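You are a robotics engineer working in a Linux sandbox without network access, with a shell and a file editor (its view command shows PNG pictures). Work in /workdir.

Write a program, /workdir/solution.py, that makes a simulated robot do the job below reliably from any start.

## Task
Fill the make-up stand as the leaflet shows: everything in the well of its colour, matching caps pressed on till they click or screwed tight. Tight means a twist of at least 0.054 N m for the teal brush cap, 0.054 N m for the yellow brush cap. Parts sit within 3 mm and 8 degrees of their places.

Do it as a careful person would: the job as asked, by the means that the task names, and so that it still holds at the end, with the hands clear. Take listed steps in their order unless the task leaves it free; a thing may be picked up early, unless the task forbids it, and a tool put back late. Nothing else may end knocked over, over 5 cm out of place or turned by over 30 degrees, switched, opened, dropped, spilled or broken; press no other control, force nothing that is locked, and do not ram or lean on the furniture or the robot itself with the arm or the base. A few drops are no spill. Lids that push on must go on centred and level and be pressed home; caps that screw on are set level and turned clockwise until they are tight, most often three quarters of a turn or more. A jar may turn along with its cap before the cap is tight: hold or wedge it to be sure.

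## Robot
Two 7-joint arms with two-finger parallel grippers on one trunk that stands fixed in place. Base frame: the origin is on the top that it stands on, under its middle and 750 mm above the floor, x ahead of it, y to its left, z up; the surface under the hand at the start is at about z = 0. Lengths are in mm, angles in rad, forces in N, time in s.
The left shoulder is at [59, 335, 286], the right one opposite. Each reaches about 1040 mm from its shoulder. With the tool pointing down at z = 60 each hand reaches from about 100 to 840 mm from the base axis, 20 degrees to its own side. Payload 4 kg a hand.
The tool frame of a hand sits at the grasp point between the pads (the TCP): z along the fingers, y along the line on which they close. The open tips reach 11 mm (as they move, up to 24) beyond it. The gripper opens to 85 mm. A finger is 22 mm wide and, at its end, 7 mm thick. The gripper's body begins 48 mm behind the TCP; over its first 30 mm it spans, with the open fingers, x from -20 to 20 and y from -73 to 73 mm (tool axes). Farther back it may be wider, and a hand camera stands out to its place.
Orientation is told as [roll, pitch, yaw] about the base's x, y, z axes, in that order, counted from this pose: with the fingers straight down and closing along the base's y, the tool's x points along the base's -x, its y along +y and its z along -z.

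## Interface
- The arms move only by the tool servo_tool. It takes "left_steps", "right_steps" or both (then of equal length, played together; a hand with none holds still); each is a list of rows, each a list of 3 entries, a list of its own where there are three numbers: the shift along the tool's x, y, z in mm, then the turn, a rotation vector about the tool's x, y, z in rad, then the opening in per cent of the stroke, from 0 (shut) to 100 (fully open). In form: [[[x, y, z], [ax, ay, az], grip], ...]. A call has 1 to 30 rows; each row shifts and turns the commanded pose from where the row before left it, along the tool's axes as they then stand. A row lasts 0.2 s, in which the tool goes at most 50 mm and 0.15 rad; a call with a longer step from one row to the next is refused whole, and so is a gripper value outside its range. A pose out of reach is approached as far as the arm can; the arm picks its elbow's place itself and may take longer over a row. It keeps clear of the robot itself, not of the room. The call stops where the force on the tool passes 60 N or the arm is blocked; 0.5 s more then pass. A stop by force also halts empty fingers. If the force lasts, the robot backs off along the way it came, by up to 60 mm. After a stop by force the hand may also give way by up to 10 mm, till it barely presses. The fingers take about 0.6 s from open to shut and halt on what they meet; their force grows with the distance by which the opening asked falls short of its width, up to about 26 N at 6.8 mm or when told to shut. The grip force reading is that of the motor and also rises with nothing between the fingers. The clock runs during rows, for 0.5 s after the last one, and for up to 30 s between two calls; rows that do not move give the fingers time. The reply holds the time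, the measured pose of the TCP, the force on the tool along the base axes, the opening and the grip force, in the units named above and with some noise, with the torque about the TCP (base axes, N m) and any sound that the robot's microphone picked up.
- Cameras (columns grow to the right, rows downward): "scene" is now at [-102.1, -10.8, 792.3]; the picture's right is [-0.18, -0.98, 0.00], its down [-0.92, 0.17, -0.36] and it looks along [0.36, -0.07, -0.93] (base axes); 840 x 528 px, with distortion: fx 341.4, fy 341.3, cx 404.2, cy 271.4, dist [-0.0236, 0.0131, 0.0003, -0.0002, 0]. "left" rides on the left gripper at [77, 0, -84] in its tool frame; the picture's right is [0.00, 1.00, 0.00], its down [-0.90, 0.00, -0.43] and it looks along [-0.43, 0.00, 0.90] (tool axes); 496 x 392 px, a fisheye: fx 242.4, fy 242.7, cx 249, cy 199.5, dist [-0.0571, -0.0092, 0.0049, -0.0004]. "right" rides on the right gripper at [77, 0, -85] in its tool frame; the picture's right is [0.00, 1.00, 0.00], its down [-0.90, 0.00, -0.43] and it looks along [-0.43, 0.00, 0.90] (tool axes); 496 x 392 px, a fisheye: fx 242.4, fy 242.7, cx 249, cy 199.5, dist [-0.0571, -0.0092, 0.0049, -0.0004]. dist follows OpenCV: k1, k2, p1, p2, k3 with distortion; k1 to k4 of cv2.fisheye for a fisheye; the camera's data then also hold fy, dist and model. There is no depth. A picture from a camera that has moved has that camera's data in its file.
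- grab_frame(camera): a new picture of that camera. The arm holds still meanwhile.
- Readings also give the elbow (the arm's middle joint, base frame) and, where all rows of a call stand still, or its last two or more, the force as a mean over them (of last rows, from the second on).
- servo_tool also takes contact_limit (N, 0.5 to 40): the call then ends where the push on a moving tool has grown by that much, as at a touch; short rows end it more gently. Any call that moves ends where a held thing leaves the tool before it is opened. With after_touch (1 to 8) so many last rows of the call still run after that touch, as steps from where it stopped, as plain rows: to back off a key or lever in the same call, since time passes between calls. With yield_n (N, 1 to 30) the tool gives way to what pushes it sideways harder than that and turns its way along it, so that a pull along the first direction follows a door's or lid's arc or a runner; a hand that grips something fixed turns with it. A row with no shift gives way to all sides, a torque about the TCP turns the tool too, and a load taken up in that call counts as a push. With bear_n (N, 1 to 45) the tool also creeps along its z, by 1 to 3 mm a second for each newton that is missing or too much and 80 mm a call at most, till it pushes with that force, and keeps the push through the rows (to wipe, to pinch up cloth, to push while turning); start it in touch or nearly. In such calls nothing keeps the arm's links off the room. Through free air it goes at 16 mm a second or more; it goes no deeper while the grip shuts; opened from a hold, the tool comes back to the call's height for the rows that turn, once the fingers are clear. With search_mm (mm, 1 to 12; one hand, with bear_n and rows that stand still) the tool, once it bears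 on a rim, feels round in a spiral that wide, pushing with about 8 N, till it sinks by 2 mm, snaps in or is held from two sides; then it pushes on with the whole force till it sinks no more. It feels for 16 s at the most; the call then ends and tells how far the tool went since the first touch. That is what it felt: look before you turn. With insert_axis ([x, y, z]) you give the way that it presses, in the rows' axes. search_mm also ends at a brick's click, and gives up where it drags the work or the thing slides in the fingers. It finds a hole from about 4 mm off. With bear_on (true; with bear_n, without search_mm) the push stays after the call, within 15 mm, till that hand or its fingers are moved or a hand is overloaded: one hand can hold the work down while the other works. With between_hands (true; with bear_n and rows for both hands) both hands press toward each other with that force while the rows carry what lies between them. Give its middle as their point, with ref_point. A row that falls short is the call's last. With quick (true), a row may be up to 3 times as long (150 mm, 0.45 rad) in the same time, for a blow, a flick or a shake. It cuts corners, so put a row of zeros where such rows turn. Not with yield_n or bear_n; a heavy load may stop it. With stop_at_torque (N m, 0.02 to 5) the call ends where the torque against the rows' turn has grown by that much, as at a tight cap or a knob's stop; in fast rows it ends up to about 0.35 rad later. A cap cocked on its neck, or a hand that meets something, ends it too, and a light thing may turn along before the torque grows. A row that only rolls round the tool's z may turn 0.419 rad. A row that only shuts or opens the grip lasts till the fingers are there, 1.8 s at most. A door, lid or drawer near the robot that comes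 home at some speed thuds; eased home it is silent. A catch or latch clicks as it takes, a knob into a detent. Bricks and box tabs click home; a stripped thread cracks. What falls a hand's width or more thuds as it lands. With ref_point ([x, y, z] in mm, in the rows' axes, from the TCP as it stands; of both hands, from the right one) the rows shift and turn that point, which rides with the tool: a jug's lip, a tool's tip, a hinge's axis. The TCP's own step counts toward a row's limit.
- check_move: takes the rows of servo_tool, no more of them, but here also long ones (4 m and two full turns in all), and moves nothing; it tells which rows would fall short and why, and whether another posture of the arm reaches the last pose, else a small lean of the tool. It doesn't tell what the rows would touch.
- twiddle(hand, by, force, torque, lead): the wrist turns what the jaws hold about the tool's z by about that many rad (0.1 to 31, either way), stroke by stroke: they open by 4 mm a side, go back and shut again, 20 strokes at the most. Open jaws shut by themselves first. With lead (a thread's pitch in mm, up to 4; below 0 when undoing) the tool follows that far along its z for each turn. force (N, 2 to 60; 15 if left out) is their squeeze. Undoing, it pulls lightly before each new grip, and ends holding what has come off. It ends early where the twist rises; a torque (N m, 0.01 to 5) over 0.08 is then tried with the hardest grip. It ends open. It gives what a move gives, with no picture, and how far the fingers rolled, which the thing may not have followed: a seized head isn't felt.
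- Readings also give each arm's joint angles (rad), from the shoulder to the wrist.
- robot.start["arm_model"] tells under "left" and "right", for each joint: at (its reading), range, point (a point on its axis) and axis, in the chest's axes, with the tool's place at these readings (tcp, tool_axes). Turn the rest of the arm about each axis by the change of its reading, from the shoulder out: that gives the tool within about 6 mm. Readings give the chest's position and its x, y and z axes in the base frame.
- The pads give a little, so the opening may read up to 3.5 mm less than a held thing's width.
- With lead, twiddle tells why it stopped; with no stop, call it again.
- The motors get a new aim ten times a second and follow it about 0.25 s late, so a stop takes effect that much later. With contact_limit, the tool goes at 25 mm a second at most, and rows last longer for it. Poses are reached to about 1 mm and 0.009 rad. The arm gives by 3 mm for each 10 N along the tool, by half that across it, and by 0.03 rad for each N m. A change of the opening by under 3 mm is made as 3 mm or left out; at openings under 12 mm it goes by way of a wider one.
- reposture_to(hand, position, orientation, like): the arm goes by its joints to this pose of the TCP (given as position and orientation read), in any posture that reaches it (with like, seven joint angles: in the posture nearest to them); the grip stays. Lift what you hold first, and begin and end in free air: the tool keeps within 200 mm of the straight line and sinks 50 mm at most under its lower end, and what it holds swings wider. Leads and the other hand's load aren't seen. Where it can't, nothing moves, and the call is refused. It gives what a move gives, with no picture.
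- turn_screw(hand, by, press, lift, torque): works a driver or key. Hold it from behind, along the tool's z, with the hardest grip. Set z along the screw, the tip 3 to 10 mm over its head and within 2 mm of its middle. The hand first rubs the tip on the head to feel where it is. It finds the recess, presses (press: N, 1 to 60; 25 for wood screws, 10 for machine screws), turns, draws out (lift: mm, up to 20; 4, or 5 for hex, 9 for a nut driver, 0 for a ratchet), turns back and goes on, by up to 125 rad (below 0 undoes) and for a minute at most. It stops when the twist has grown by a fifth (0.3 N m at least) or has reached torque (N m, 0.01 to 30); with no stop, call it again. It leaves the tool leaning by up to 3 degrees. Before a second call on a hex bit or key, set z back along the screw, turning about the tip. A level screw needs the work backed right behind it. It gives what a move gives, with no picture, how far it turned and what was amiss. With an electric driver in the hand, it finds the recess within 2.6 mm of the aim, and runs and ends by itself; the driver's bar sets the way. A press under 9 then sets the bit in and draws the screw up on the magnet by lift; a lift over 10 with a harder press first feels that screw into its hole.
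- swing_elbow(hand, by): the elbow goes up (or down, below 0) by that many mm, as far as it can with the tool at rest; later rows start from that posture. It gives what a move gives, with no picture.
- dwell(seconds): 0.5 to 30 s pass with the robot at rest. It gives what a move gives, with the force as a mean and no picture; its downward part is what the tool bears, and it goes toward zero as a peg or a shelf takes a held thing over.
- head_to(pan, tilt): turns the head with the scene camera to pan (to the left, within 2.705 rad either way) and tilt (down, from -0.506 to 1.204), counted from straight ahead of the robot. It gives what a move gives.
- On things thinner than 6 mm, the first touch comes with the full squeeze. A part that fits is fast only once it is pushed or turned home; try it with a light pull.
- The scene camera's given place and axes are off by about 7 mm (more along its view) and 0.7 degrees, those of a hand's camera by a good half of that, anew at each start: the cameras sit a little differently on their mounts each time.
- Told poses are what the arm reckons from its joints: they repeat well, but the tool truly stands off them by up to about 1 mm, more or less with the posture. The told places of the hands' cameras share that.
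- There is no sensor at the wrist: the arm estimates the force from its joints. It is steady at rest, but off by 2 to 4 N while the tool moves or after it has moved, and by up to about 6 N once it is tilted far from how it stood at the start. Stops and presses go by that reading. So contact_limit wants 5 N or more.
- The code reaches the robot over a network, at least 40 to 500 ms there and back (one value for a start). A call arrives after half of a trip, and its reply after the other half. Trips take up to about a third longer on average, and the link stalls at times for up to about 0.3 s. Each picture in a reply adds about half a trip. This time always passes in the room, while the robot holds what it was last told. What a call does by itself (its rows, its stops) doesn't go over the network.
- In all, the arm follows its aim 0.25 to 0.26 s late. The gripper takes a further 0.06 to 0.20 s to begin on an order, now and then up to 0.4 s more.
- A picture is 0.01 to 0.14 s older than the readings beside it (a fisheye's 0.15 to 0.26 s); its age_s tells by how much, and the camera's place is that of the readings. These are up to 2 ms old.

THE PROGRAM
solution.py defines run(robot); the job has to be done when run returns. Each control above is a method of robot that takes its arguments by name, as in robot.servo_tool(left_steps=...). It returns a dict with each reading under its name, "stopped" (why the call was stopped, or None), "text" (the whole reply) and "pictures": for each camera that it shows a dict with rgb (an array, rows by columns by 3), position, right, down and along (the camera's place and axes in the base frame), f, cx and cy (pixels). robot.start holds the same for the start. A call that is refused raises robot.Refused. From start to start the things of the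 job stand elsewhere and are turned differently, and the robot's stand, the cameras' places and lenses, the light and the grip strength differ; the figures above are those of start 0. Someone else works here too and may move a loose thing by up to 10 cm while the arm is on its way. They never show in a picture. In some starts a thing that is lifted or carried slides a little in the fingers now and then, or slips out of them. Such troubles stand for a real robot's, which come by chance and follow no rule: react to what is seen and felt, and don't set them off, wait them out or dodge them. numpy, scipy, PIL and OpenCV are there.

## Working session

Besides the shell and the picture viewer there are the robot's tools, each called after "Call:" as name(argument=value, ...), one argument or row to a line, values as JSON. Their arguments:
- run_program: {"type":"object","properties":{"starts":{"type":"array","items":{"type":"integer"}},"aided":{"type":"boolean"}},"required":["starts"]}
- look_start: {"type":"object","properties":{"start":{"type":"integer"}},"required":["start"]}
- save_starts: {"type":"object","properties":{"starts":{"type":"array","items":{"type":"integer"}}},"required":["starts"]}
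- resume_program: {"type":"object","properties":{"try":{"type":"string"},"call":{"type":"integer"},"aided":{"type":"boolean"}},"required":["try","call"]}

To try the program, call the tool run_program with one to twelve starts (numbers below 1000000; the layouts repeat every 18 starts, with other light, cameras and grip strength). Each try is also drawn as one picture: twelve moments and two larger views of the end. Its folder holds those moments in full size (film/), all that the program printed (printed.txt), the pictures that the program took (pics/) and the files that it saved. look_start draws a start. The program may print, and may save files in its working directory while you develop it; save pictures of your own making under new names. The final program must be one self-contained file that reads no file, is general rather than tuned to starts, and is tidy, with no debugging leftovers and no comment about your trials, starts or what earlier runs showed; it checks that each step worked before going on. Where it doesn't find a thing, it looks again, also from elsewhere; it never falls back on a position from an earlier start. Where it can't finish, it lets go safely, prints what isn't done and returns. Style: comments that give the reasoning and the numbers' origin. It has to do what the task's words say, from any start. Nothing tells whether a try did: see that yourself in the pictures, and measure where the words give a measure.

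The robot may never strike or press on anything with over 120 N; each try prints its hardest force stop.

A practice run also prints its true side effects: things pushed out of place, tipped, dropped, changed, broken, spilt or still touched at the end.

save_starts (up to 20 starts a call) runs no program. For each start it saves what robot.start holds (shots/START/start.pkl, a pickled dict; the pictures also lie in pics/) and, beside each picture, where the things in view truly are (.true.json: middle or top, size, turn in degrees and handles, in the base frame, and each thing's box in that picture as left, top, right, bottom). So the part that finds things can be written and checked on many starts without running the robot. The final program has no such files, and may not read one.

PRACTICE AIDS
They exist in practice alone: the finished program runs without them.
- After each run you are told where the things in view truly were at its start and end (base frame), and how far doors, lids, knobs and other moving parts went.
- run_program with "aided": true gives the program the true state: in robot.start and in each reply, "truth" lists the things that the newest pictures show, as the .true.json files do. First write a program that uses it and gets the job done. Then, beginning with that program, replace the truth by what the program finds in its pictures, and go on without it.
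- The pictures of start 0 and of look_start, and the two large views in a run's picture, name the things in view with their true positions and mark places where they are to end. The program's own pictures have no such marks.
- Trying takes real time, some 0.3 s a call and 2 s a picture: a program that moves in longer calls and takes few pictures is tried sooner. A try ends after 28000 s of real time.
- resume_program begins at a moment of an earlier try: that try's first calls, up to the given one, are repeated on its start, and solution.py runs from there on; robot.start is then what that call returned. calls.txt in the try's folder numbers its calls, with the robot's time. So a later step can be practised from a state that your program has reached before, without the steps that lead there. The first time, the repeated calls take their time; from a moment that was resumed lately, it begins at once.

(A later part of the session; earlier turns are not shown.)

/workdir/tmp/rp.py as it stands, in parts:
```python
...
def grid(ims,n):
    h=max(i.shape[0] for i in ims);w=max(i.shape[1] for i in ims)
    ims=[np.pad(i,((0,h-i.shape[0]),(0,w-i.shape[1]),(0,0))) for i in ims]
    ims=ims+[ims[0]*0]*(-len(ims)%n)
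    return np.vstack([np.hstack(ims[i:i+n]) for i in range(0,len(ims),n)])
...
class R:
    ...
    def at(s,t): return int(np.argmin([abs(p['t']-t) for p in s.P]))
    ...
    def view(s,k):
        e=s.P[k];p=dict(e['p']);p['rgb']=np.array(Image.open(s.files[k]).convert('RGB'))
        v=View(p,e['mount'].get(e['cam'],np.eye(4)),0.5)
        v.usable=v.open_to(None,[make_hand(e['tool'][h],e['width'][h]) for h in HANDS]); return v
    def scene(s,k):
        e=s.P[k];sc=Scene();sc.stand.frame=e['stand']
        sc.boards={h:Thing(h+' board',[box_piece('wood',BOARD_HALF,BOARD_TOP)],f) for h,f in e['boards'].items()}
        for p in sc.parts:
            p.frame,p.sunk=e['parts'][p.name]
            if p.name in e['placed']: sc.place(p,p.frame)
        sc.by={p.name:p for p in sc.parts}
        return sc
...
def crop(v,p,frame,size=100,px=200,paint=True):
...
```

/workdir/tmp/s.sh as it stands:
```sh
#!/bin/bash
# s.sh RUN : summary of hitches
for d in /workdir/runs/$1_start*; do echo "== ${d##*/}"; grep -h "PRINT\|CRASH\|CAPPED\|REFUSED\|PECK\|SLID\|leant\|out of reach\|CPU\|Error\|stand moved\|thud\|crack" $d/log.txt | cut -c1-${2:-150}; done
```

Call:
run_program(
  starts=[2,3,11,14,16,17],
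  aided=true,
)

```text
start 2: the program ran to its end; ended at 1140 s after 377 calls; force stops 0; side effects: none; picture: runs/021_start2/film.png
truly, at the start (base frame, mm): make-up stand middle [264.0, -12.0, 15.0], turned -96.0 degrees; pink lipstick middle [403.0, 377.0, 9.0], turned 180.0 degrees; red lipstick middle [466.0, 271.0, 9.0], turned 92.0 degrees; purple lipstick middle [183.0, 170.0, 36.0], turned -86.0 degrees; orange lipstick middle [303.0, 194.0, 44.0], turned -167.0 degrees; teal nail polish middle [136.0, 185.0, 25.0], turned -53.0 degrees; yellow nail polish middle [342.0, 272.0, 33.0], turned 1.0 degrees; blue blusher brush middle [385.0, 210.0, 65.0], turned 90.0 degrees; pink lipstick cap middle [299.0, -187.0, 30.0], turned -155.0 degrees; red lipstick cap middle [442.0, -310.0, 10.0], turned 90.0 degrees; purple lipstick cap middle [215.0, -196.0, 30.0], turned 48.0 degrees; orange lipstick cap middle [360.0, -243.0, 30.0], turned 158.0 degrees; teal brush cap middle [337.0, -375.0, 10.0], turned 99.0 degrees; yellow brush cap middle [279.0, -311.0, 18.0], turned -145.0 degrees; make-up stand leaflet middle [536.0, -60.0, 133.0], turned -90.0 degrees; make-up stand fittings board middle [310.0, -260.0, 17.0], turned -90.0 degrees
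truly, at the end (base frame, mm): make-up stand middle [264.0, -12.0, 15.0], turned -96.0 degrees; pink lipstick middle [248.0, 65.0, 50.0], turned 33.0 degrees; red lipstick middle [245.0, 16.0, 50.0], turned 97.0 degrees; purple lipstick middle [239.0, -34.0, 50.0], turned -102.0 degrees; orange lipstick middle [234.0, -84.0, 50.0], turned -173.0 degrees; teal nail polish middle [303.0, 40.0, 39.0], turned -97.0 degrees; yellow nail polish middle [292.0, -71.0, 39.0], turned -7.0 degrees; blue blusher brush middle [305.0, -16.0, 71.0], turned -166.0 degrees; pink lipstick cap middle [248.0, 65.0, 72.0], turned 154.0 degrees; red lipstick cap middle [245.0, 16.0, 72.0], turned -112.0 degrees; purple lipstick cap middle [239.0, -34.0, 72.0], turned 5.0 degrees; orange lipstick cap middle [234.0, -84.0, 72.0], turned 154.0 degrees; teal brush cap middle [303.0, 40.0, 60.0], turned -28.0 degrees; yellow brush cap middle [292.0, -71.0, 60.0], turned -158.0 degrees; make-up stand fittings board middle [310.0, -260.0, 17.0], turned -90.0 degrees; make-up stand leaflet middle [536.0, -60.0, 133.0], turned -90.0 degrees
truly, parts that move: trolley castor turns from 0 (shut) to 360 (open) degrees: 0 at the start, 0 to 0 on the way, 0 at the end; trolley wheel turns from 0 (shut) to 360 (open) degrees: 0 at the start, 0 to 0 on the way, 0 at the end; top white drawer unit drawer slides from 0 (shut) to 475 (open) mm: 0 at the start, 0 to 0 on the way, 0 at the end
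done 13 hitches 1

start 3: the program ran to its end; ended at 1271 s after 444 calls; force stops 0; side effects: none; picture: runs/021_start3/film.png
truly, at the start (base frame, mm): make-up stand middle [271.0, -66.0, 15.0], turned -91.0 degrees; pink lipstick middle [184.0, 135.0, 36.0], turned -87.0 degrees; red lipstick middle [292.0, 277.0, 44.0], turned 126.0 degrees; purple lipstick middle [382.0, 257.0, 44.0], turned -98.0 degrees; orange lipstick middle [262.0, 215.0, 44.0], turned 162.0 degrees; teal nail polish middle [157.0, 232.0, 14.0], turned -107.0 degrees; yellow nail polish middle [436.0, 247.0, 29.0], turned -130.0 degrees; blue blusher brush middle [385.0, 160.0, 65.0], turned 90.0 degrees; pink lipstick cap middle [443.0, -359.0, 10.0], turned 89.0 degrees; red lipstick cap middle [299.0, -442.0, 10.0], turned 0.0 degrees; purple lipstick cap middle [265.0, -191.0, 23.0], turned -169.0 degrees; orange lipstick cap middle [417.0, -295.0, 30.0], turned 162.0 degrees; teal brush cap middle [371.0, -299.0, 18.0], turned 19.0 degrees; yellow brush cap middle [324.0, -299.0, 18.0], turned -44.0 degrees; make-up stand leaflet middle [557.0, -89.0, 133.0], turned -86.0 degrees; make-up stand fittings board middle [310.0, -310.0, 17.0], turned -90.0 degrees
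truly, at the end (base frame, mm): make-up stand middle [271.0, -66.0, 15.0], turned -91.0 degrees; pink lipstick middle [250.0, 10.0, 50.0], turned -75.0 degrees; red lipstick middle [249.0, -41.0, 50.0], turned 126.0 degrees; purple lipstick middle [248.0, -91.0, 50.0], turned -114.0 degrees; orange lipstick middle [247.0, -141.0, 50.0], turned 111.0 degrees; teal nail polish middle [306.0, -11.0, 39.0], turned -3.0 degrees; yellow nail polish middle [303.0, -123.0, 39.0], turned -91.0 degrees; blue blusher brush middle [313.0, -67.0, 71.0], turned -129.0 degrees; pink lipstick cap middle [250.0, 10.0, 72.0], turned -32.0 degrees; red lipstick cap middle [249.0, -41.0, 72.0], turned -18.0 degrees; purple lipstick cap middle [248.0, -91.0, 72.0], turned -107.0 degrees; orange lipstick cap middle [247.0, -141.0, 72.0], turned 133.0 degrees; teal brush cap middle [306.0, -11.0, 60.0], turned -140.0 degrees; yellow brush cap middle [303.0, -123.0, 60.0], turned 157.0 degrees; make-up stand fittings board middle [310.0, -310.0, 17.0], turned -90.0 degrees; slate grey hand towel middle [366.0, -673.0, 66.0], its own corners [[520.0, -629.0, 88.0], [168.0, -646.0, -15.0], [209.0, -787.0, 69.0], [539.0, -815.0, 3.0]], 26% lying open
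truly, parts that move: trolley castor turns from 0 (shut) to 360 (open) degrees: 0 at the start, 0 to 0 on the way, 0 at the end; trolley wheel turns from 0 (shut) to 360 (open) degrees: 0 at the start, 0 to 0 on the way, 0 at the end; top white drawer unit drawer slides from 0 (shut) to 475 (open) mm: 0 at the start, 0 to 0 on the way, 0 at the end
done 13 hitches 6

start 11: the program ran to its end; ended at 1284 s after 485 calls; force stops 0; side effects: none; picture: runs/021_start11/film.png
truly, at the start (base frame, mm): make-up stand middle [288.0, 1.0, 15.0], turned -82.0 degrees; pink lipstick middle [255.0, 383.0, 9.0], turned -177.0 degrees; red lipstick middle [346.0, 325.0, 44.0], turned -17.0 degrees; purple lipstick middle [277.0, 263.0, 44.0], turned 107.0 degrees; orange lipstick middle [462.0, 320.0, 10.0], turned -93.0 degrees; teal nail polish middle [365.0, 163.0, 33.0], turned 133.0 degrees; yellow nail polish middle [363.0, 269.0, 33.0], turned 122.0 degrees; blue blusher brush middle [385.0, 210.0, 65.0], turned 90.0 degrees; pink lipstick cap middle [304.0, -170.0, 30.0], turned -143.0 degrees; red lipstick cap middle [334.0, -242.0, 30.0], turned -139.0 degrees; purple lipstick cap middle [442.0, -314.0, 10.0], turned 90.0 degrees; orange lipstick cap middle [411.0, -135.0, 10.0], turned -3.0 degrees; teal brush cap middle [411.0, -283.0, 18.0], turned -37.0 degrees; yellow brush cap middle [219.0, -383.0, 10.0], turned -85.0 degrees; make-up stand leaflet middle [536.0, -26.0, 133.0], turned -92.0 degrees; make-up stand parts board middle [310.0, 240.0, 16.0], turned -90.0 degrees
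truly, at the end (base frame, mm): make-up stand middle [288.0, 1.0, 15.0], turned -82.0 degrees; pink lipstick middle [256.0, 72.0, 50.0], turned -95.0 degrees; red lipstick middle [262.0, 23.0, 50.0], turned -43.0 degrees; purple lipstick middle [269.0, -27.0, 50.0], turned 111.0 degrees; orange lipstick middle [276.0, -75.0, 50.0], turned 92.0 degrees; teal nail polish middle [314.0, 61.0, 39.0], turned 96.0 degrees; yellow nail polish middle [329.0, -50.0, 39.0], turned 97.0 degrees; blue blusher brush middle [329.0, 7.0, 71.0], turned -143.0 degrees; pink lipstick cap middle [256.0, 72.0, 72.0], turned -142.0 degrees; red lipstick cap middle [262.0, 23.0, 72.0], turned -144.0 degrees; purple lipstick cap middle [269.0, -27.0, 72.0], turned -37.0 degrees; orange lipstick cap middle [276.0, -75.0, 72.0], turned -136.0 degrees; teal brush cap middle [314.0, 61.0, 60.0], turned 153.0 degrees; yellow brush cap middle [329.0, -50.0, 60.0], turned -157.0 degrees; make-up stand fittings board middle [309.0, -260.0, 17.0], turned -90.0 degrees; make-up stand leaflet middle [536.0, -26.0, 133.0], turned -92.0 degrees
truly, parts that move: trolley castor turns from 0 (shut) to 360 (open) degrees: 0 at the start, 0 to 0 on the way, 0 at the end; top white drawer unit drawer slides from 0 (shut) to 475 (open) mm: 0 at the start, 0 to 0 on the way, 0 at the end; trolley wheel turns from 0 (shut) to 360 (open) degrees: 0 at the start, 0 to 0 on the way, 0 at the end
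done 13 hitches 3

start 14: the program ran to its end; ended at 988 s after 345 calls; force stops 0; side effects: none; picture: runs/021_start14/film.png
truly, at the start (base frame, mm): make-up stand middle [280.0, 3.0, 15.0], turned -81.0 degrees; pink lipstick middle [229.0, 237.0, 44.0], turned -24.0 degrees; red lipstick middle [349.0, 218.0, 44.0], turned 96.0 degrees; purple lipstick middle [406.0, 303.0, 44.0], turned 79.0 degrees; orange lipstick middle [204.0, 302.0, 44.0], turned 86.0 degrees; teal nail polish middle [274.0, 228.0, 33.0], turned 35.0 degrees; yellow nail polish middle [345.0, 333.0, 33.0], turned 151.0 degrees; blue blusher brush middle [385.0, 210.0, 65.0], turned 90.0 degrees; pink lipstick cap middle [218.0, -241.0, 30.0], turned 72.0 degrees; red lipstick cap middle [272.0, -383.0, 10.0], turned -175.0 degrees; purple lipstick cap middle [364.0, -252.0, 30.0], turned 161.0 degrees; orange lipstick cap middle [309.0, -264.0, 30.0], turned 4.0 degrees; teal brush cap middle [256.0, -137.0, 17.0], turned -149.0 degrees; yellow brush cap middle [294.0, -377.0, 10.0], turned -138.0 degrees; make-up stand leaflet middle [551.0, -72.0, 133.0], turned -96.0 degrees; make-up stand fittings board middle [310.0, -260.0, 17.0], turned -90.0 degrees
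truly, at the end (base frame, mm): make-up stand middle [280.0, 3.0, 15.0], turned -81.0 degrees; pink lipstick middle [246.0, 73.0, 50.0], turned -23.0 degrees; red lipstick middle [255.0, 24.0, 50.0], turned 89.0 degrees; purple lipstick middle [263.0, -26.0, 50.0], turned 78.0 degrees; orange lipstick middle [271.0, -75.0, 50.0], turned -23.0 degrees; teal nail polish middle [305.0, 64.0, 39.0], turned 8.0 degrees; yellow nail polish middle [323.0, -47.0, 39.0], turned -172.0 degrees; blue blusher brush middle [321.0, 10.0, 71.0], turned 153.0 degrees; pink lipstick cap middle [246.0, 73.0, 72.0], turned 116.0 degrees; red lipstick cap middle [255.0, 24.0, 72.0], turned 25.0 degrees; purple lipstick cap middle [263.0, -26.0, 72.0], turned 180.0 degrees; orange lipstick cap middle [271.0, -75.0, 72.0], turned 3.0 degrees; teal brush cap middle [305.0, 64.0, 60.0], turned -158.0 degrees; yellow brush cap middle [323.0, -47.0, 60.0], turned -102.0 degrees; make-up stand fittings board middle [309.0, -260.0, 17.0], turned -90.0 degrees; make-up stand leaflet middle [551.0, -72.0, 133.0], turned -96.0 degrees
truly, parts that move: trolley castor turns from 0 (shut) to 360 (open) degrees: 0 at the start, 0 to 0 on the way, 0 at the end; trolley wheel turns from 0 (shut) to 360 (open) degrees: 0 at the start, 0 to 0 on the way, 0 at the end; top white drawer unit drawer slides from 0 (shut) to 475 (open) mm: 0 at the start, 0 to 0 on the way, 0 at the end
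done 13 hitches 2

start 16: the program ran to its end; ended at 1192 s after 388 calls; force stops 0; side effects: none; picture: runs/021_start16/film.png
truly, at the start (base frame, mm): make-up stand middle [275.0, -13.0, 15.0], turned -95.0 degrees; pink lipstick middle [157.0, 251.0, 9.0], turned -89.0 degrees; red lipstick middle [207.0, 166.0, 44.0], turned -53.0 degrees; purple lipstick middle [153.0, 281.0, 9.0], turned -89.0 degrees; orange lipstick middle [368.0, 169.0, 44.0], turned 143.0 degrees; teal nail polish middle [238.0, 213.0, 33.0], turned 170.0 degrees; yellow nail polish middle [367.0, 281.0, 33.0], turned -59.0 degrees; blue blusher brush middle [385.0, 210.0, 65.0], turned 90.0 degrees; pink lipstick cap middle [328.0, -161.0, 30.0], turned -154.0 degrees; red lipstick cap middle [218.0, -273.0, 30.0], turned 1.0 degrees; purple lipstick cap middle [390.0, -293.0, 30.0], turned 76.0 degrees; orange lipstick cap middle [267.0, -350.0, 30.0], turned 110.0 degrees; teal brush cap middle [380.0, -171.0, 18.0], turned 10.0 degrees; yellow brush cap middle [207.0, -235.0, 18.0], turned 175.0 degrees; make-up stand leaflet middle [540.0, -1.0, 133.0], turned -90.0 degrees; cream trolley middle [488.0, 525.0, 382.0], turned -90.0 degrees
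truly, at the end (base frame, mm): make-up stand middle [275.0, -13.0, 15.0], turned -95.0 degrees; pink lipstick middle [260.0, 64.0, 50.0], turned 16.0 degrees; red lipstick middle [255.0, 13.0, 50.0], turned -60.0 degrees; purple lipstick middle [250.0, -36.0, 50.0], turned -149.0 degrees; orange lipstick middle [246.0, -86.0, 50.0], turned 171.0 degrees; teal nail polish middle [314.0, 40.0, 39.0], turned 174.0 degrees; yellow nail polish middle [304.0, -72.0, 39.0], turned -96.0 degrees; blue blusher brush middle [317.0, -17.0, 71.0], turned -169.0 degrees; pink lipstick cap middle [260.0, 64.0, 72.0], turned -159.0 degrees; red lipstick cap middle [255.0, 13.0, 72.0], turned -72.0 degrees; purple lipstick cap middle [250.0, -36.0, 72.0], turned 70.0 degrees; orange lipstick cap middle [246.0, -86.0, 72.0], turned 113.0 degrees; teal brush cap middle [314.0, 40.0, 60.0], turned -160.0 degrees; yellow brush cap middle [304.0, -72.0, 60.0], turned -167.0 degrees; make-up stand fittings board middle [310.0, -256.0, 17.0], turned -87.0 degrees; make-up stand leaflet middle [540.0, -1.0, 133.0], turned -90.0 degrees
truly, parts that move: trolley castor turns from 0 (shut) to 360 (open) degrees: 0 at the start, 0 to 0 on the way, 0 at the end; top white drawer unit drawer slides from 0 (shut) to 475 (open) mm: 0 at the start, 0 to 0 on the way, 0 at the end; trolley wheel turns from 0 (shut) to 360 (open) degrees: 0 at the start, 0 to 0 on the way, 0 at the end
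done 13 hitches 1

start 17: the program ran to its end; ended at 1222 s after 431 calls; force stops 0; side effects: none; picture: runs/021_start17/film.png
truly, at the start (base frame, mm): make-up stand middle [267.0, -108.0, 15.0], turned -92.0 degrees; pink lipstick middle [381.0, 283.0, 9.0], turned -1.0 degrees; red lipstick middle [355.0, 154.0, 44.0], turned -41.0 degrees; purple lipstick middle [333.0, 283.0, 9.0], turned 180.0 degrees; orange lipstick middle [313.0, 115.0, 44.0], turned 49.0 degrees; teal nail polish middle [249.0, 159.0, 33.0], turned 87.0 degrees; yellow nail polish middle [326.0, 63.0, 33.0], turned -172.0 degrees; blue blusher brush middle [385.0, 110.0, 65.0], turned 90.0 degrees; pink lipstick cap middle [219.0, -373.0, 30.0], turned -167.0 degrees; red lipstick cap middle [164.0, -273.0, 10.0], turned 90.0 degrees; purple lipstick cap middle [294.0, -263.0, 30.0], turned 54.0 degrees; orange lipstick cap middle [248.0, -330.0, 30.0], turned 161.0 degrees; teal brush cap middle [278.0, -277.0, 18.0], turned 27.0 degrees; yellow brush cap middle [289.0, -370.0, 18.0], turned -147.0 degrees; make-up stand leaflet middle [542.0, -126.0, 133.0], turned -85.0 degrees; make-up stand fittings board middle [310.0, -360.0, 17.0], turned -90.0 degrees
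truly, at the end (base frame, mm): make-up stand middle [267.0, -108.0, 15.0], turned -92.0 degrees; pink lipstick middle [247.0, -31.0, 50.0], turned 131.0 degrees; red lipstick middle [246.0, -81.0, 50.0], turned -35.0 degrees; purple lipstick middle [243.0, -131.0, 50.0], turned 40.0 degrees; orange lipstick middle [241.0, -182.0, 50.0], turned 86.0 degrees; teal nail polish middle [303.0, -53.0, 39.0], turned 88.0 degrees; yellow nail polish middle [298.0, -165.0, 39.0], turned 177.0 degrees; blue blusher brush middle [309.0, -109.0, 71.0], turned -124.0 degrees; pink lipstick cap middle [247.0, -31.0, 72.0], turned 175.0 degrees; red lipstick cap middle [246.0, -81.0, 72.0], turned 59.0 degrees; purple lipstick cap middle [243.0, -131.0, 72.0], turned -22.0 degrees; orange lipstick cap middle [241.0, -182.0, 72.0], turned 164.0 degrees; teal brush cap middle [303.0, -53.0, 60.0], turned 149.0 degrees; yellow brush cap middle [298.0, -165.0, 60.0], turned 149.0 degrees; make-up stand leaflet middle [542.0, -126.0, 133.0], turned -85.0 degrees; make-up stand parts board middle [310.0, 140.0, 16.0], turned -90.0 degrees
truly, parts that move: trolley castor turns from 0 (shut) to 360 (open) degrees: 0 at the start, 0 to 0 on the way, 0 at the end; top white drawer unit drawer slides from 0 (shut) to 475 (open) mm: 0 at the start, 0 to 0 on the way, 0 at the end; trolley wheel turns from 0 (shut) to 360 (open) degrees: 0 at the start, 0 to 0 on the way, 0 at the end
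done 13 hitches 3
```

```bash
cd /workdir/tmp; cp -r ../src ../src_021; ./s.sh 021 170; cut -c1-200 k3.txt | grep -v "^== [0-9]* ok" ; grep -c "^==" k3.txt
```

```text
== 021_start11
  134.1 stand moved [-1.   0.2] err [-0.8  0.5  0.1] tilt 0/0
  226.0 stand moved [-1.6  1. ] err [-2.4  1.4  0.1] tilt 0/0
  372.9 stand moved [1.4 0.5] err [-0.6  2.1  0.1] tilt 0/0
  463.5 PRINT lipstick: the left arm can't make way
  574.6 stand moved [ 1.  -1.4] err [0.5 0.2 0.1] tilt 0/0
  632.2 stand moved [-1.   0.4] err [-0.8  0.7  0.1] tilt 0/0
  708.6 stand moved [ 1.3 -0.6] err [-0.   0.4  0.1] tilt 0/0
  826.1 PECK purple lipstick cap seat [267.8 -13.7  78.4]
  891.3 stand moved [-2.5 -0.8] err [-2.1  0.8  0.1] tilt 0/0
  949.8 stand moved [1.2 1.7] err [-0.6  2.9  0.1] tilt 0/0
  972.1 stand moved [-0.8 -2.5] err [-1.4  0.4  0.1] tilt 0/0
  985.6 PECK orange lipstick cap seat [286.3 -92.2  76. ]
 1029.4 PRINT orange lipstick cap: the orange lipstick cap doesn't go in
 1055.7 stand moved [-0.6  1. ] err [-2.   2.   0.1] tilt 0/0
 1085.2 stand moved [ 3.3 -1.6] err [1.3 0.4 0.1] tilt 0/0
 1090.8 PRINT lipstick cap: the orange lipstick cap points the other way
 1156.9 stand moved [-2.4 -0.2] err [-0.9 -0.3  0.1] tilt 0/0
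 1172.8 PECK orange lipstick cap seat [254.4 -84.7  77.7]
 1257.1 inhand blue blusher brush SLID [-1.6  0.   3.1] 4deg true [-0.3  0.1  0.1]
 1257.1 stand moved [1.  0.4] err [0.  0.8 0.1] tilt 0/0
 1284.0 PRINT The stand is filled.
 1284.0 CPU 153
== 021_start14
  155.0 stand moved [ 1.1 -0.6] err [ 1.1 -0.8  0.1] tilt 0/0
  223.2 stand moved [-1.2 -0.8] err [ 0.3 -1.2  0.1] tilt 0/0
  414.1 PRINT yellow brush cap: the right arm stopped: stopped in row 7 (right hand): the held thing left the tool; the commanded pose is now the measured one
  416.7 PRINT brush cap: the yellow brush cap is out of the hand
  479.6 stand moved [0.7 0.9] err [ 0.9 -0.3  0.1] tilt 0/0
  987.7 PRINT The stand is filled.
  987.7 CPU 70
== 021_start16
  188.6 stand moved [-2.  -0.9] err [-1.4 -1.1  0.1] tilt 0/0
  208.5 PECK teal brush cap seat [319.6  23.   98.6]
  387.5 PECK yellow brush cap seat [306.1 -91.4  85. ]
  676.2 PRINT pink lipstick: the hand can't put the pink lipstick there as it holds it
  823.6 REFUSED reposture_to it found no way there; nothing moved left [[0.96, 0.148, 0.506, 1.773, -0.052, 1.6, 1.169], [-0.223, 0.164, -0.267, 1.592, 0.045, 1.398, -0.0
  826.1 REFUSED reposture_to it found no way there; nothing moved left [[0.796, -0.243, 0.443, 2.011, 0.166, 1.672, 0.719], [-0.223, 0.166, -0.267, 1.592, 0.045, 1.398, -
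  827.8 REFUSED reposture_to it found no way there; nothing moved left [[0.705, -0.393, 0.405, 2.103, 0.248, 1.693, 0.559], [-0.223, 0.166, -0.267, 1.592, 0.045, 1.398, -
  893.3 REFUSED reposture_to it found no way there; nothing moved left [[-2.051, -0.452, -2.323, 2.358, 0.25, 1.049, -2.51], [-0.223, 0.164, -0.267, 1.592, 0.045, 1.398, 
  934.3 REFUSED reposture_to it found no way there; nothing moved left [[-1.852, -0.18, -2.225, 2.145, -0.182, 0.894, 0.518], [-0.223, 0.164, -0.265, 1.592, 0.045, 1.398,
  986.6 stand moved [-1.3 -0.5] err [-0.7 -0.9  0.1] tilt 0/0
 1192.0 PRINT The stand is filled.
 1192.0 CPU 142
== 021_start17
  200.9 PRINT teal brush cap: the stand may have been moved
  226.6 stand moved [-1.3 -0.1] err [-1.5  1.4  0.1] tilt 0/0
  379.0 PRINT brush cap: the yellow brush cap may have been moved
  586.1 REFUSED reposture_to it found no way there; nothing moved left [[-1.26, -0.239, -1.648, 1.819, -0.187, 1.229, 1.442], [0.654, -0.543, 0.225, 1.906, 0.328, 1.312, 
  597.6 stand moved [ 0.1 -1.1] err [-0.1  0.6  0.1] tilt 0/0
  651.9 stand moved [0.9 0.6] err [0.4 1.7 0.1] tilt 0/0
  788.1 REFUSED reposture_to it found no way there; nothing moved left [[0.147, 0.257, -1.042, 1.887, -1.522, -0.586, 0.443], [-0.368, -0.801, 0.017, 1.6, -0.03, 1.843, -
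  883.4 REFUSED reposture_to it found no way there; nothing moved left [[0.316, 0.237, -0.738, 2.269, -1.85, -0.607, 0.291], [-0.37, -0.801, 0.017, 1.6, -0.03, 1.843, -2.
  887.3 REFUSED reposture_to it found no way there; nothing moved left [[-0.333, -0.01, -1.115, 2.215, -1.651, 0.026, 0.054], [-0.37, -0.801, 0.017, 1.6, -0.03, 1.843, -2
  923.9 stand moved [ 0.4 -1.3] err [0.4 0.2 0.1] tilt 0/0
  953.5 stand moved [0.6 2. ] err [1.  2.2 0.1] tilt 0/0
  975.4 stand moved [-1.2 -0.7] err [-0.2  1.5  0.1] tilt 0/0
  994.5 stand moved [-0.5 -0.9] err [-0.5  0.7  0.1] tilt 0/0
 1050.3 stand moved [1.3 0.4] err [0.7 1.3 0.1] tilt 0/0
 1063.9 PRINT purple lipstick cap: the hand can't put the purple lipstick cap there as it holds it
 1222.0 PRINT The stand is filled.
 1222.0 CPU 129
== 021_start2
  118.7 stand moved [-1.2  0.5] err [-1.4  0.6  0.1] tilt 0/0
  156.7 stand moved [ 0.9 -0.8] err [-0.2 -0.5  0.1] tilt 0/0
  242.5 REFUSED reposture_to it found no way there; nothing moved right [[0.3, 0.143, 0.002, 1.607, 0.0, 1.384, -2.199], [0.609, 0.284, -0.248, 2.143, 1.216, 0.29, 0.216]
  761.5 stand moved [1.3 0.1] err [ 0.  -0.2  0.1] tilt 0/0
  861.2 PRINT lipstick cap: the red lipstick cap points the other way
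  963.7 stand moved [1.1 0.3] err [0.2 0.4 0.1] tilt 0/0
  983.8 stand moved [-1.1 -0.7] err [-1.1 -0.3  0.1] tilt 0/0
 1004.0 stand moved [ 1.4 -0.1] err [ 0.2 -0.4  0.1] tilt 0/0
 1139.5 PRINT The stand is filled.
 1139.5 CPU 94
== 021_start3
   68.1 PRINT nail polish: the left arm can't make way
  195.0 inhand teal nail polish SLID [2.  0.  3.5] 0deg true [1.8 1.1 3.2]
  258.6 REFUSED reposture_to it found no way there; nothing moved left [[-1.429, -0.274, -2.023, 1.812, -0.286, 1.026, -2.046], [0.223, 0.407, 0.319, 1.604, -0.134, 1.154
  258.6 REFUSED reposture_to it found no way there; nothing moved left [[-1.429, -0.274, -2.023, 1.812, -0.286, 1.026, -2.046], [0.223, 0.407, 0.319, 1.604, -0.134, 1.154
  262.6 REFUSED reposture_to it found no way there; nothing moved left [[-0.812, 0.016, -1.585, 1.703, -0.148, 1.042, -2.264], [0.223, 0.407, 0.319, 1.604, -0.134, 1.152,
  271.7 stand moved [ 1.2 -0.6] err [-0.3  0.6  0.1] tilt 0/0
  320.2 stand moved [-0.6 -2.1] err [-0.9 -1.3  0.1] tilt 0/0
  429.9 #136 r carry.travel.move 20 [ 354.6 -201.2  175.3] F [-0.6 -0.7  0.3] w 0.0 heard: thud stopped in row 12 (right hand): the held thing left the tool; the commande
  429.9 PRINT yellow brush cap: the right arm stopped: stopped in row 12 (right hand): the held thing left the tool; the commanded pose is now the measured one
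  432.4 PRINT brush cap: the yellow brush cap is out of the hand
  475.3 stand moved [-1. -0.] err [-0.8 -0.9  0.1] tilt 0/0
  660.0 stand moved [-0.6  1.3] err [-1.   0.3  0.1] tilt 0/0
  802.1 #255 l carry.travel.move 30 [258.9 113.3 224.2] F [-0.9 -1.1 -0.1] w 0.0 heard: thud stopped in row 14 (left hand): the held thing left the tool; the commanded po
  802.1 PRINT orange lipstick: the left arm stopped: stopped in row 14 (left hand): the held thing left the tool; the commanded pose is now the measured one
  804.8 PRINT lipstick: the orange lipstick is out of the hand
  855.4 stand moved [1.3 0.3] err [-0.3  0.7  0.1] tilt 0/0
  884.6 stand moved [ 0.2 -1.6] err [-0.1 -1.   0.1] tilt 0/0
  884.6 PRINT lipstick: the purple lipstick cap may have been moved
 1271.1 PRINT The stand is filled.
 1271.1 CPU 125
   180 PRINT teal brush cap: the hand can't put the teal brush cap there as it holds it
   775 PRINT orange lipstick cap: the hand can't put the orange lipstick cap there as it holds it
    85 PRINT teal nail polish: the hand can't put the teal nail polish there as it holds it
   177 LIMIT right [ 2.8 -1.1  1.7  2.3  1.4  0.2  3.1]
   177 PRINT brush cap: the right arm stopped: it fell short
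   612 LIMIT left [-0.7  0.  -1.6  2.2 -1.   0.4  1.5]
   612 PRINT lipstick: the left arm stopped: it fell short
    86 PRINT teal nail polish: the hand can't put the teal nail polish there as it holds it
   262 PRINT brush cap: the right arm has no free way to [ 271. -184.  173.]
== 27 FAIL ['or-l', 'pi-lc', 're-lc', 'pu-lc', 'or-lc', 'bl-bb'] t=711 cpu=217 route=15 calls=161 pics=68 plan=193 moves=25 hitch=13 swings=17
   297 PRINT yellow brush cap: the hand can't put the yellow brush cap there as it holds it
   705 PRINT lipstick: the left arm has no free way to [192. 425. 169.]
   705 PRINT lipstick: the left arm has no free way to [191. 419. 171.]
   705 PRINT lipstick: the left arm has no free way to [191. 406. 173.]
   705 PRINT lipstick: the left arm has no free way to [190. 389. 171.]
   705 PRINT lipstick: the left arm has no free way to [191. 395. 169.]
   711 CAPPED
   208 PRINT teal brush cap: the hand can't put the teal brush cap there as it holds it
   873 PRINT purple lipstick cap: the hand can't put the purple lipstick cap there as it holds it
== 32 FAIL ['pi-l', 're-l', 'pi-lc', 're-lc', 'pu-lc', 'or-lc', 'bl-bb'] t=662 cpu=224 route=6 calls=145 pics=63 plan=188 moves=16 swings=18 hitch=5
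   486 PRINT lipstick: the left arm can't make way
   645 PRINT red lipstick: the hand can't put the red lipstick there as it holds it
   662 CAPPED
   454 PRINT orange lipstick: the hand can't put the orange lipstick there as it holds it
   646 PRINT pink lipstick: the hand can't put the pink lipstick there as it holds it
    56 PRINT nail polish: the left arm has no free way to [204. 416. 171.]
   572 PRINT lipstick: the left arm has no free way to [217. 353. 171.]
   572 PRINT lipstick: the left arm has no free way to [217. 367. 176.]
   572 PRINT lipstick: the left arm has no free way to [315. 165. 176.]
== 46 FAIL ['or-lc', 'bl-bb'] t=798 cpu=35 route=3 calls=176 pics=82 plan=26 moves=15 swings=21
   798 STUCK [('orange lipstick cap', array([ 446.8, -292. ,   10. ]), array([ 1., -0.,  0.]))]
   798 CAPPED
   615 PRINT orange lipstick: the hand can't put the orange lipstick there as it holds it
   351 PRINT brush cap: the right arm can't make way
   856 PRINT orange lipstick cap: the hand can't put the orange lipstick cap there as it holds it
   100 PRINT nail polish: the left arm can't make way
   470 PRINT yellow brush cap: the hand can't put the yellow brush cap there as it holds it
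   976 PRINT red lipstick cap: the hand can't put the red lipstick cap there as it holds it
== 56 FAIL ['te-np', 'te-bc', 'ye-bc', 'pi-l', 're-l', 'pu-l', 'or-l', 'pi-lc', 're-lc', 'pu-lc', 'or-lc', 'bl-bb'] t=91 cpu=279 route=4 calls=27 pics=19 plan=258 moves=14 hitch=12 swings=1
    56 PRINT nail polish: the left arm can't make way
    91 CAPPED
== 61 FAIL ['te-bc', 'pi-l', 're-l', 'pu-l', 'or-l', 'pi-lc', 're-lc', 'pu-lc', 'or-lc', 'bl-bb'] t=336 cpu=44 route=2 swings=12 calls=66 pics=34 plan=40 moves=5
   336 STUCK [('teal brush cap', array([ 368.2, -211.5,   18.3]), array([-0.8, -0.6, -0. ]))]
   336 CAPPED
   522 PRINT lipstick: the left arm can't make way
   696 PRINT lipstick cap: the left arm can't make way
   629 PRINT purple lipstick cap: the hand can't put the purple lipstick cap there as it holds it
== 71 FAIL ['ye-bc', 'pi-l', 're-l', 'pu-l', 'or-l', 'pi-lc', 're-lc', 'pu-lc', 'or-lc', 'bl-bb'] t=400 cpu=90 route=3 calls=88 swings=10 pics=40 plan=79 moves=7
   400 STUCK [('yellow brush cap', array([ 295.9, -240.7,   10.3]), array([-1. , -0.2, -0. ]))]
   400 CAPPED
56
```

```bash
cd /workdir/tmp; sed -i 's/\\|stand moved//' s.sh; cat pk.py; python3 pk.py 021 | cut -c1-200; grep -h "orange lipstick cap" ../runs/021_start11/log.txt | cut -c1-150 | head -6;  grep -h "red lipstick cap" ../runs/021_start2/log.txt | cut -c1-150 | head -9
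```

```text
import sys,glob,re
for f in sorted(glob.glob(f'/workdir/runs/{sys.argv[1]}*/log.txt')):
    L=open(f).read().split('\n')
    for i,l in enumerate(L):
        if 'PECK' in l:
            seat=[float(x) for x in re.search(r'\[(.*)\]',l)[1].split()];out=[]
            j=i-1
            while True:
                if 'feel' in L[j] and 'press' not in L[j]:
                    p=[float(x) for x in re.search(r'\[(.*?)\]',L[j])[1].split()];out.append('%.1f,%.1f:%.1f'%tuple(a-b for a,b in zip(p,seat)))
                j+=1
                if j>=len(L) or j>i and 'try_at' not in L[j]: break
            ih=next(x for x in L[i::-1] if 'inhand' in x);rf=next(x for x in L[i::-1] if 'refit' in x)
            print(f.split('/')[-2],l[:38].split(' seat')[0],'true',ih.split('true')[1],'host',rf.split('err')[-1].split('tilt')[0],' '.join(out))
021_start11   826.1 PECK purple lipstick cap true  [ 1.7 -0.2 -1.6] host  [ 1. -5. -0.]  0.0,0.2:17.1 0.1,1.4:16.7 -0.1,-1.3:17.4 -1.0,-0.2:16.7 0.5,0.7:16.6 0.1,2.1:16.4 0.1,-2.0:17.3 -0.9,1.2:16.8 1
021_start11   985.6 PECK orange lipstick cap true  [-0.4 -0.5 -0.8] host  [-1.   0.8  0. ]  -0.2,0.2:35.3 1.6,-2.6:35.2 -1.5,2.4:35.3 2.3,2.1:35.3 -2.6,-2.1:35.2 3.4,-4.9:35.4 -4.1,4.9:35.3 4.5,-0.7:3
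021_start11  1172.8 PECK orange lipstick cap true  [ 1.9  0.5 -1.6] host  [-7.4 -2.3 -0. ]  0.2,-0.3:34.0 -2.9,-1.5:33.8 4.0,1.7:16.8 1.2,0.4:17.4 3.6,1.8:17.0 3.5,0.5:16.7 2.6,2.0:17.3 -0.5,-0.1:18.2
021_start16   208.5 PECK teal brush cap true  [-0.   0.8  0.9] host  [-0.2 -1.   0. ]  -0.3,0.5:6.7 -0.3,0.7:6.4 0.9,-0.5:6.5 -0.9,-1.0:7.0 0.4,0.8:6.4 -0.6,1.7:6.6 1.3,-1.2:0.3
021_start16   387.5 PECK yellow brush cap true  [-0.3 -0.   0. ] host  [-0.9 -1.1  0. ]  -0.3,0.2:5.8 0.6,1.2:-0.3
   57.9 FOUND orange lipstick cap [ 410.8 -135.7   10.1] z[-0.05, -1.0, 0.0] err [-0.2 -0.7  0.1] tilt 90/90
  939.9 PLAN 5.9s orange lipstick cap [ 410.8 -135.7   10.1] z[-0.05, -1.0, 0.0] right (55, 0) 1.7 25.0 -> None
  949.8 refit orange lipstick cap [-1.4  1.8  0. ] 0.2deg err [-1.6  1.1  0.1] tilt 90/90
  956.0 refit orange lipstick cap [ 0.3 -0.1  0. ] 0.1deg err [-1.3  1.   0.1] tilt 90/90
  956.0 ends orange lipstick cap 0.05 0.83
  960.5 LOSE orange lipstick cap
   64.8 FOUND red lipstick cap [ 440.9 -311.2    9.8] z[-1.0, 0.01, 0.0] err [-1.1 -1.2 -0.2] tilt 90/90
  844.1 PLAN 2.1s red lipstick cap [ 440.9 -311.2    9.8] z[-1.0, 0.01, 0.0] right (90, 0) 0.3 32.0 -> [ 315. -390.   10.] z[0.0, 1.0, 0.0]
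  855.1 refit red lipstick cap [-0.3  0.6  0. ] 0.3deg err [-1.4 -0.6 -0.2] tilt 90/90
  861.2 refit red lipstick cap [-0.2  0.2  0. ] 0.4deg err [-1.6 -0.4 -0.2] tilt 90/90
  861.2 PRINT lipstick cap: the red lipstick cap points the other way
  864.1 PLAN 2.3s red lipstick cap [ 440.3 -310.4    9.8] z[1.0, -0.02, -0.0] right (90, 1) 0.1 32.0 -> [ 315. -390.   10.] z[0.0, 1.0, 0.0]
  868.0 refit red lipstick cap [-0.5 -0.4  0. ] 0.3deg err [-2.2 -0.8 -0.2] tilt 90/90
  874.2 refit red lipstick cap [0.2 0.4 0. ] 0.1deg err [-2.  -0.4 -0.2] tilt 90/90
  874.2 ends red lipstick cap 0.86 1.46
```

```bash
cd /workdir/tmp; cat > cr.py <<'EOF'
"""cr.py run:t:name ..."""
from rp import *
ims=[]
for a in sys.argv[1:]:
    run,t,n=a.split(':');r=R(run);k=r.at(float(t));e=r.P[k];sc=r.scene(k);p=sc.stand if n=='stand' else sc.by[n.replace('_',' ')]
    ims.append(crop(r.view(k),p,p.frame if p.frame is not None else e['tool'][e['cam']]@e['held'],260 if n=='stand' else 90,230,n!='stand'))
cv2.imwrite('o.png',grid(ims,min(len(ims),7)))
EOF
grep -h "ends orange lipstick cap" ../runs/021_start11/log.txt; python3 cr.py 021_start11:949.8:orange_lipstick_cap 021_start11:956:orange_lipstick_cap 021_start11:972:orange_lipstick_cap 021_start2:861.2:red_lipstick_cap 021_start17:200.9:stand 021_start17:379:yellow_brush_cap 021_start3:884.6:purple_lipstick_cap
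```

```text
  956.0 ends orange lipstick cap 0.05 0.83
 1108.7 ends orange lipstick cap 0.63 1.45
 1138.2 ends orange lipstick cap 1.45 2.45Traceback (most recent call last):
  File "/workdir/tmp/cr.py", line 6, in <module>
    ims.append(crop(r.view(k),p,p.frame if p.frame is not None else e['tool'][e['cam']]@e['held'],260 if n=='stand' else 90,230,n!='stand'))
               ~~~~^^^^^^^^^^^^^^^^^^^^^^^^^^^^^^^^^^^^^^^^^^^^^^^^^^^^^^^^^^^^^^^^^^^^^^^^^^^^^^^^^^^^^^^^^^^^^^^^^^^^^^^^^^^^^^^^^^^^^^^^
  File "/workdir/tmp/rp.py", line 53, in crop
    pm=cv2.warpAffine((np.dstack([v.paints['black'],v.paints[p.colour],v.paints['gold' if p.kind in('lipstick','blusher brush') else 'hole']])*255*(.3+.7*v.usable[...,None])).astype(np.uint8),M,(px,px))
                                                    ~~~~~~~~^^^^^^^^^^
KeyError: None
```

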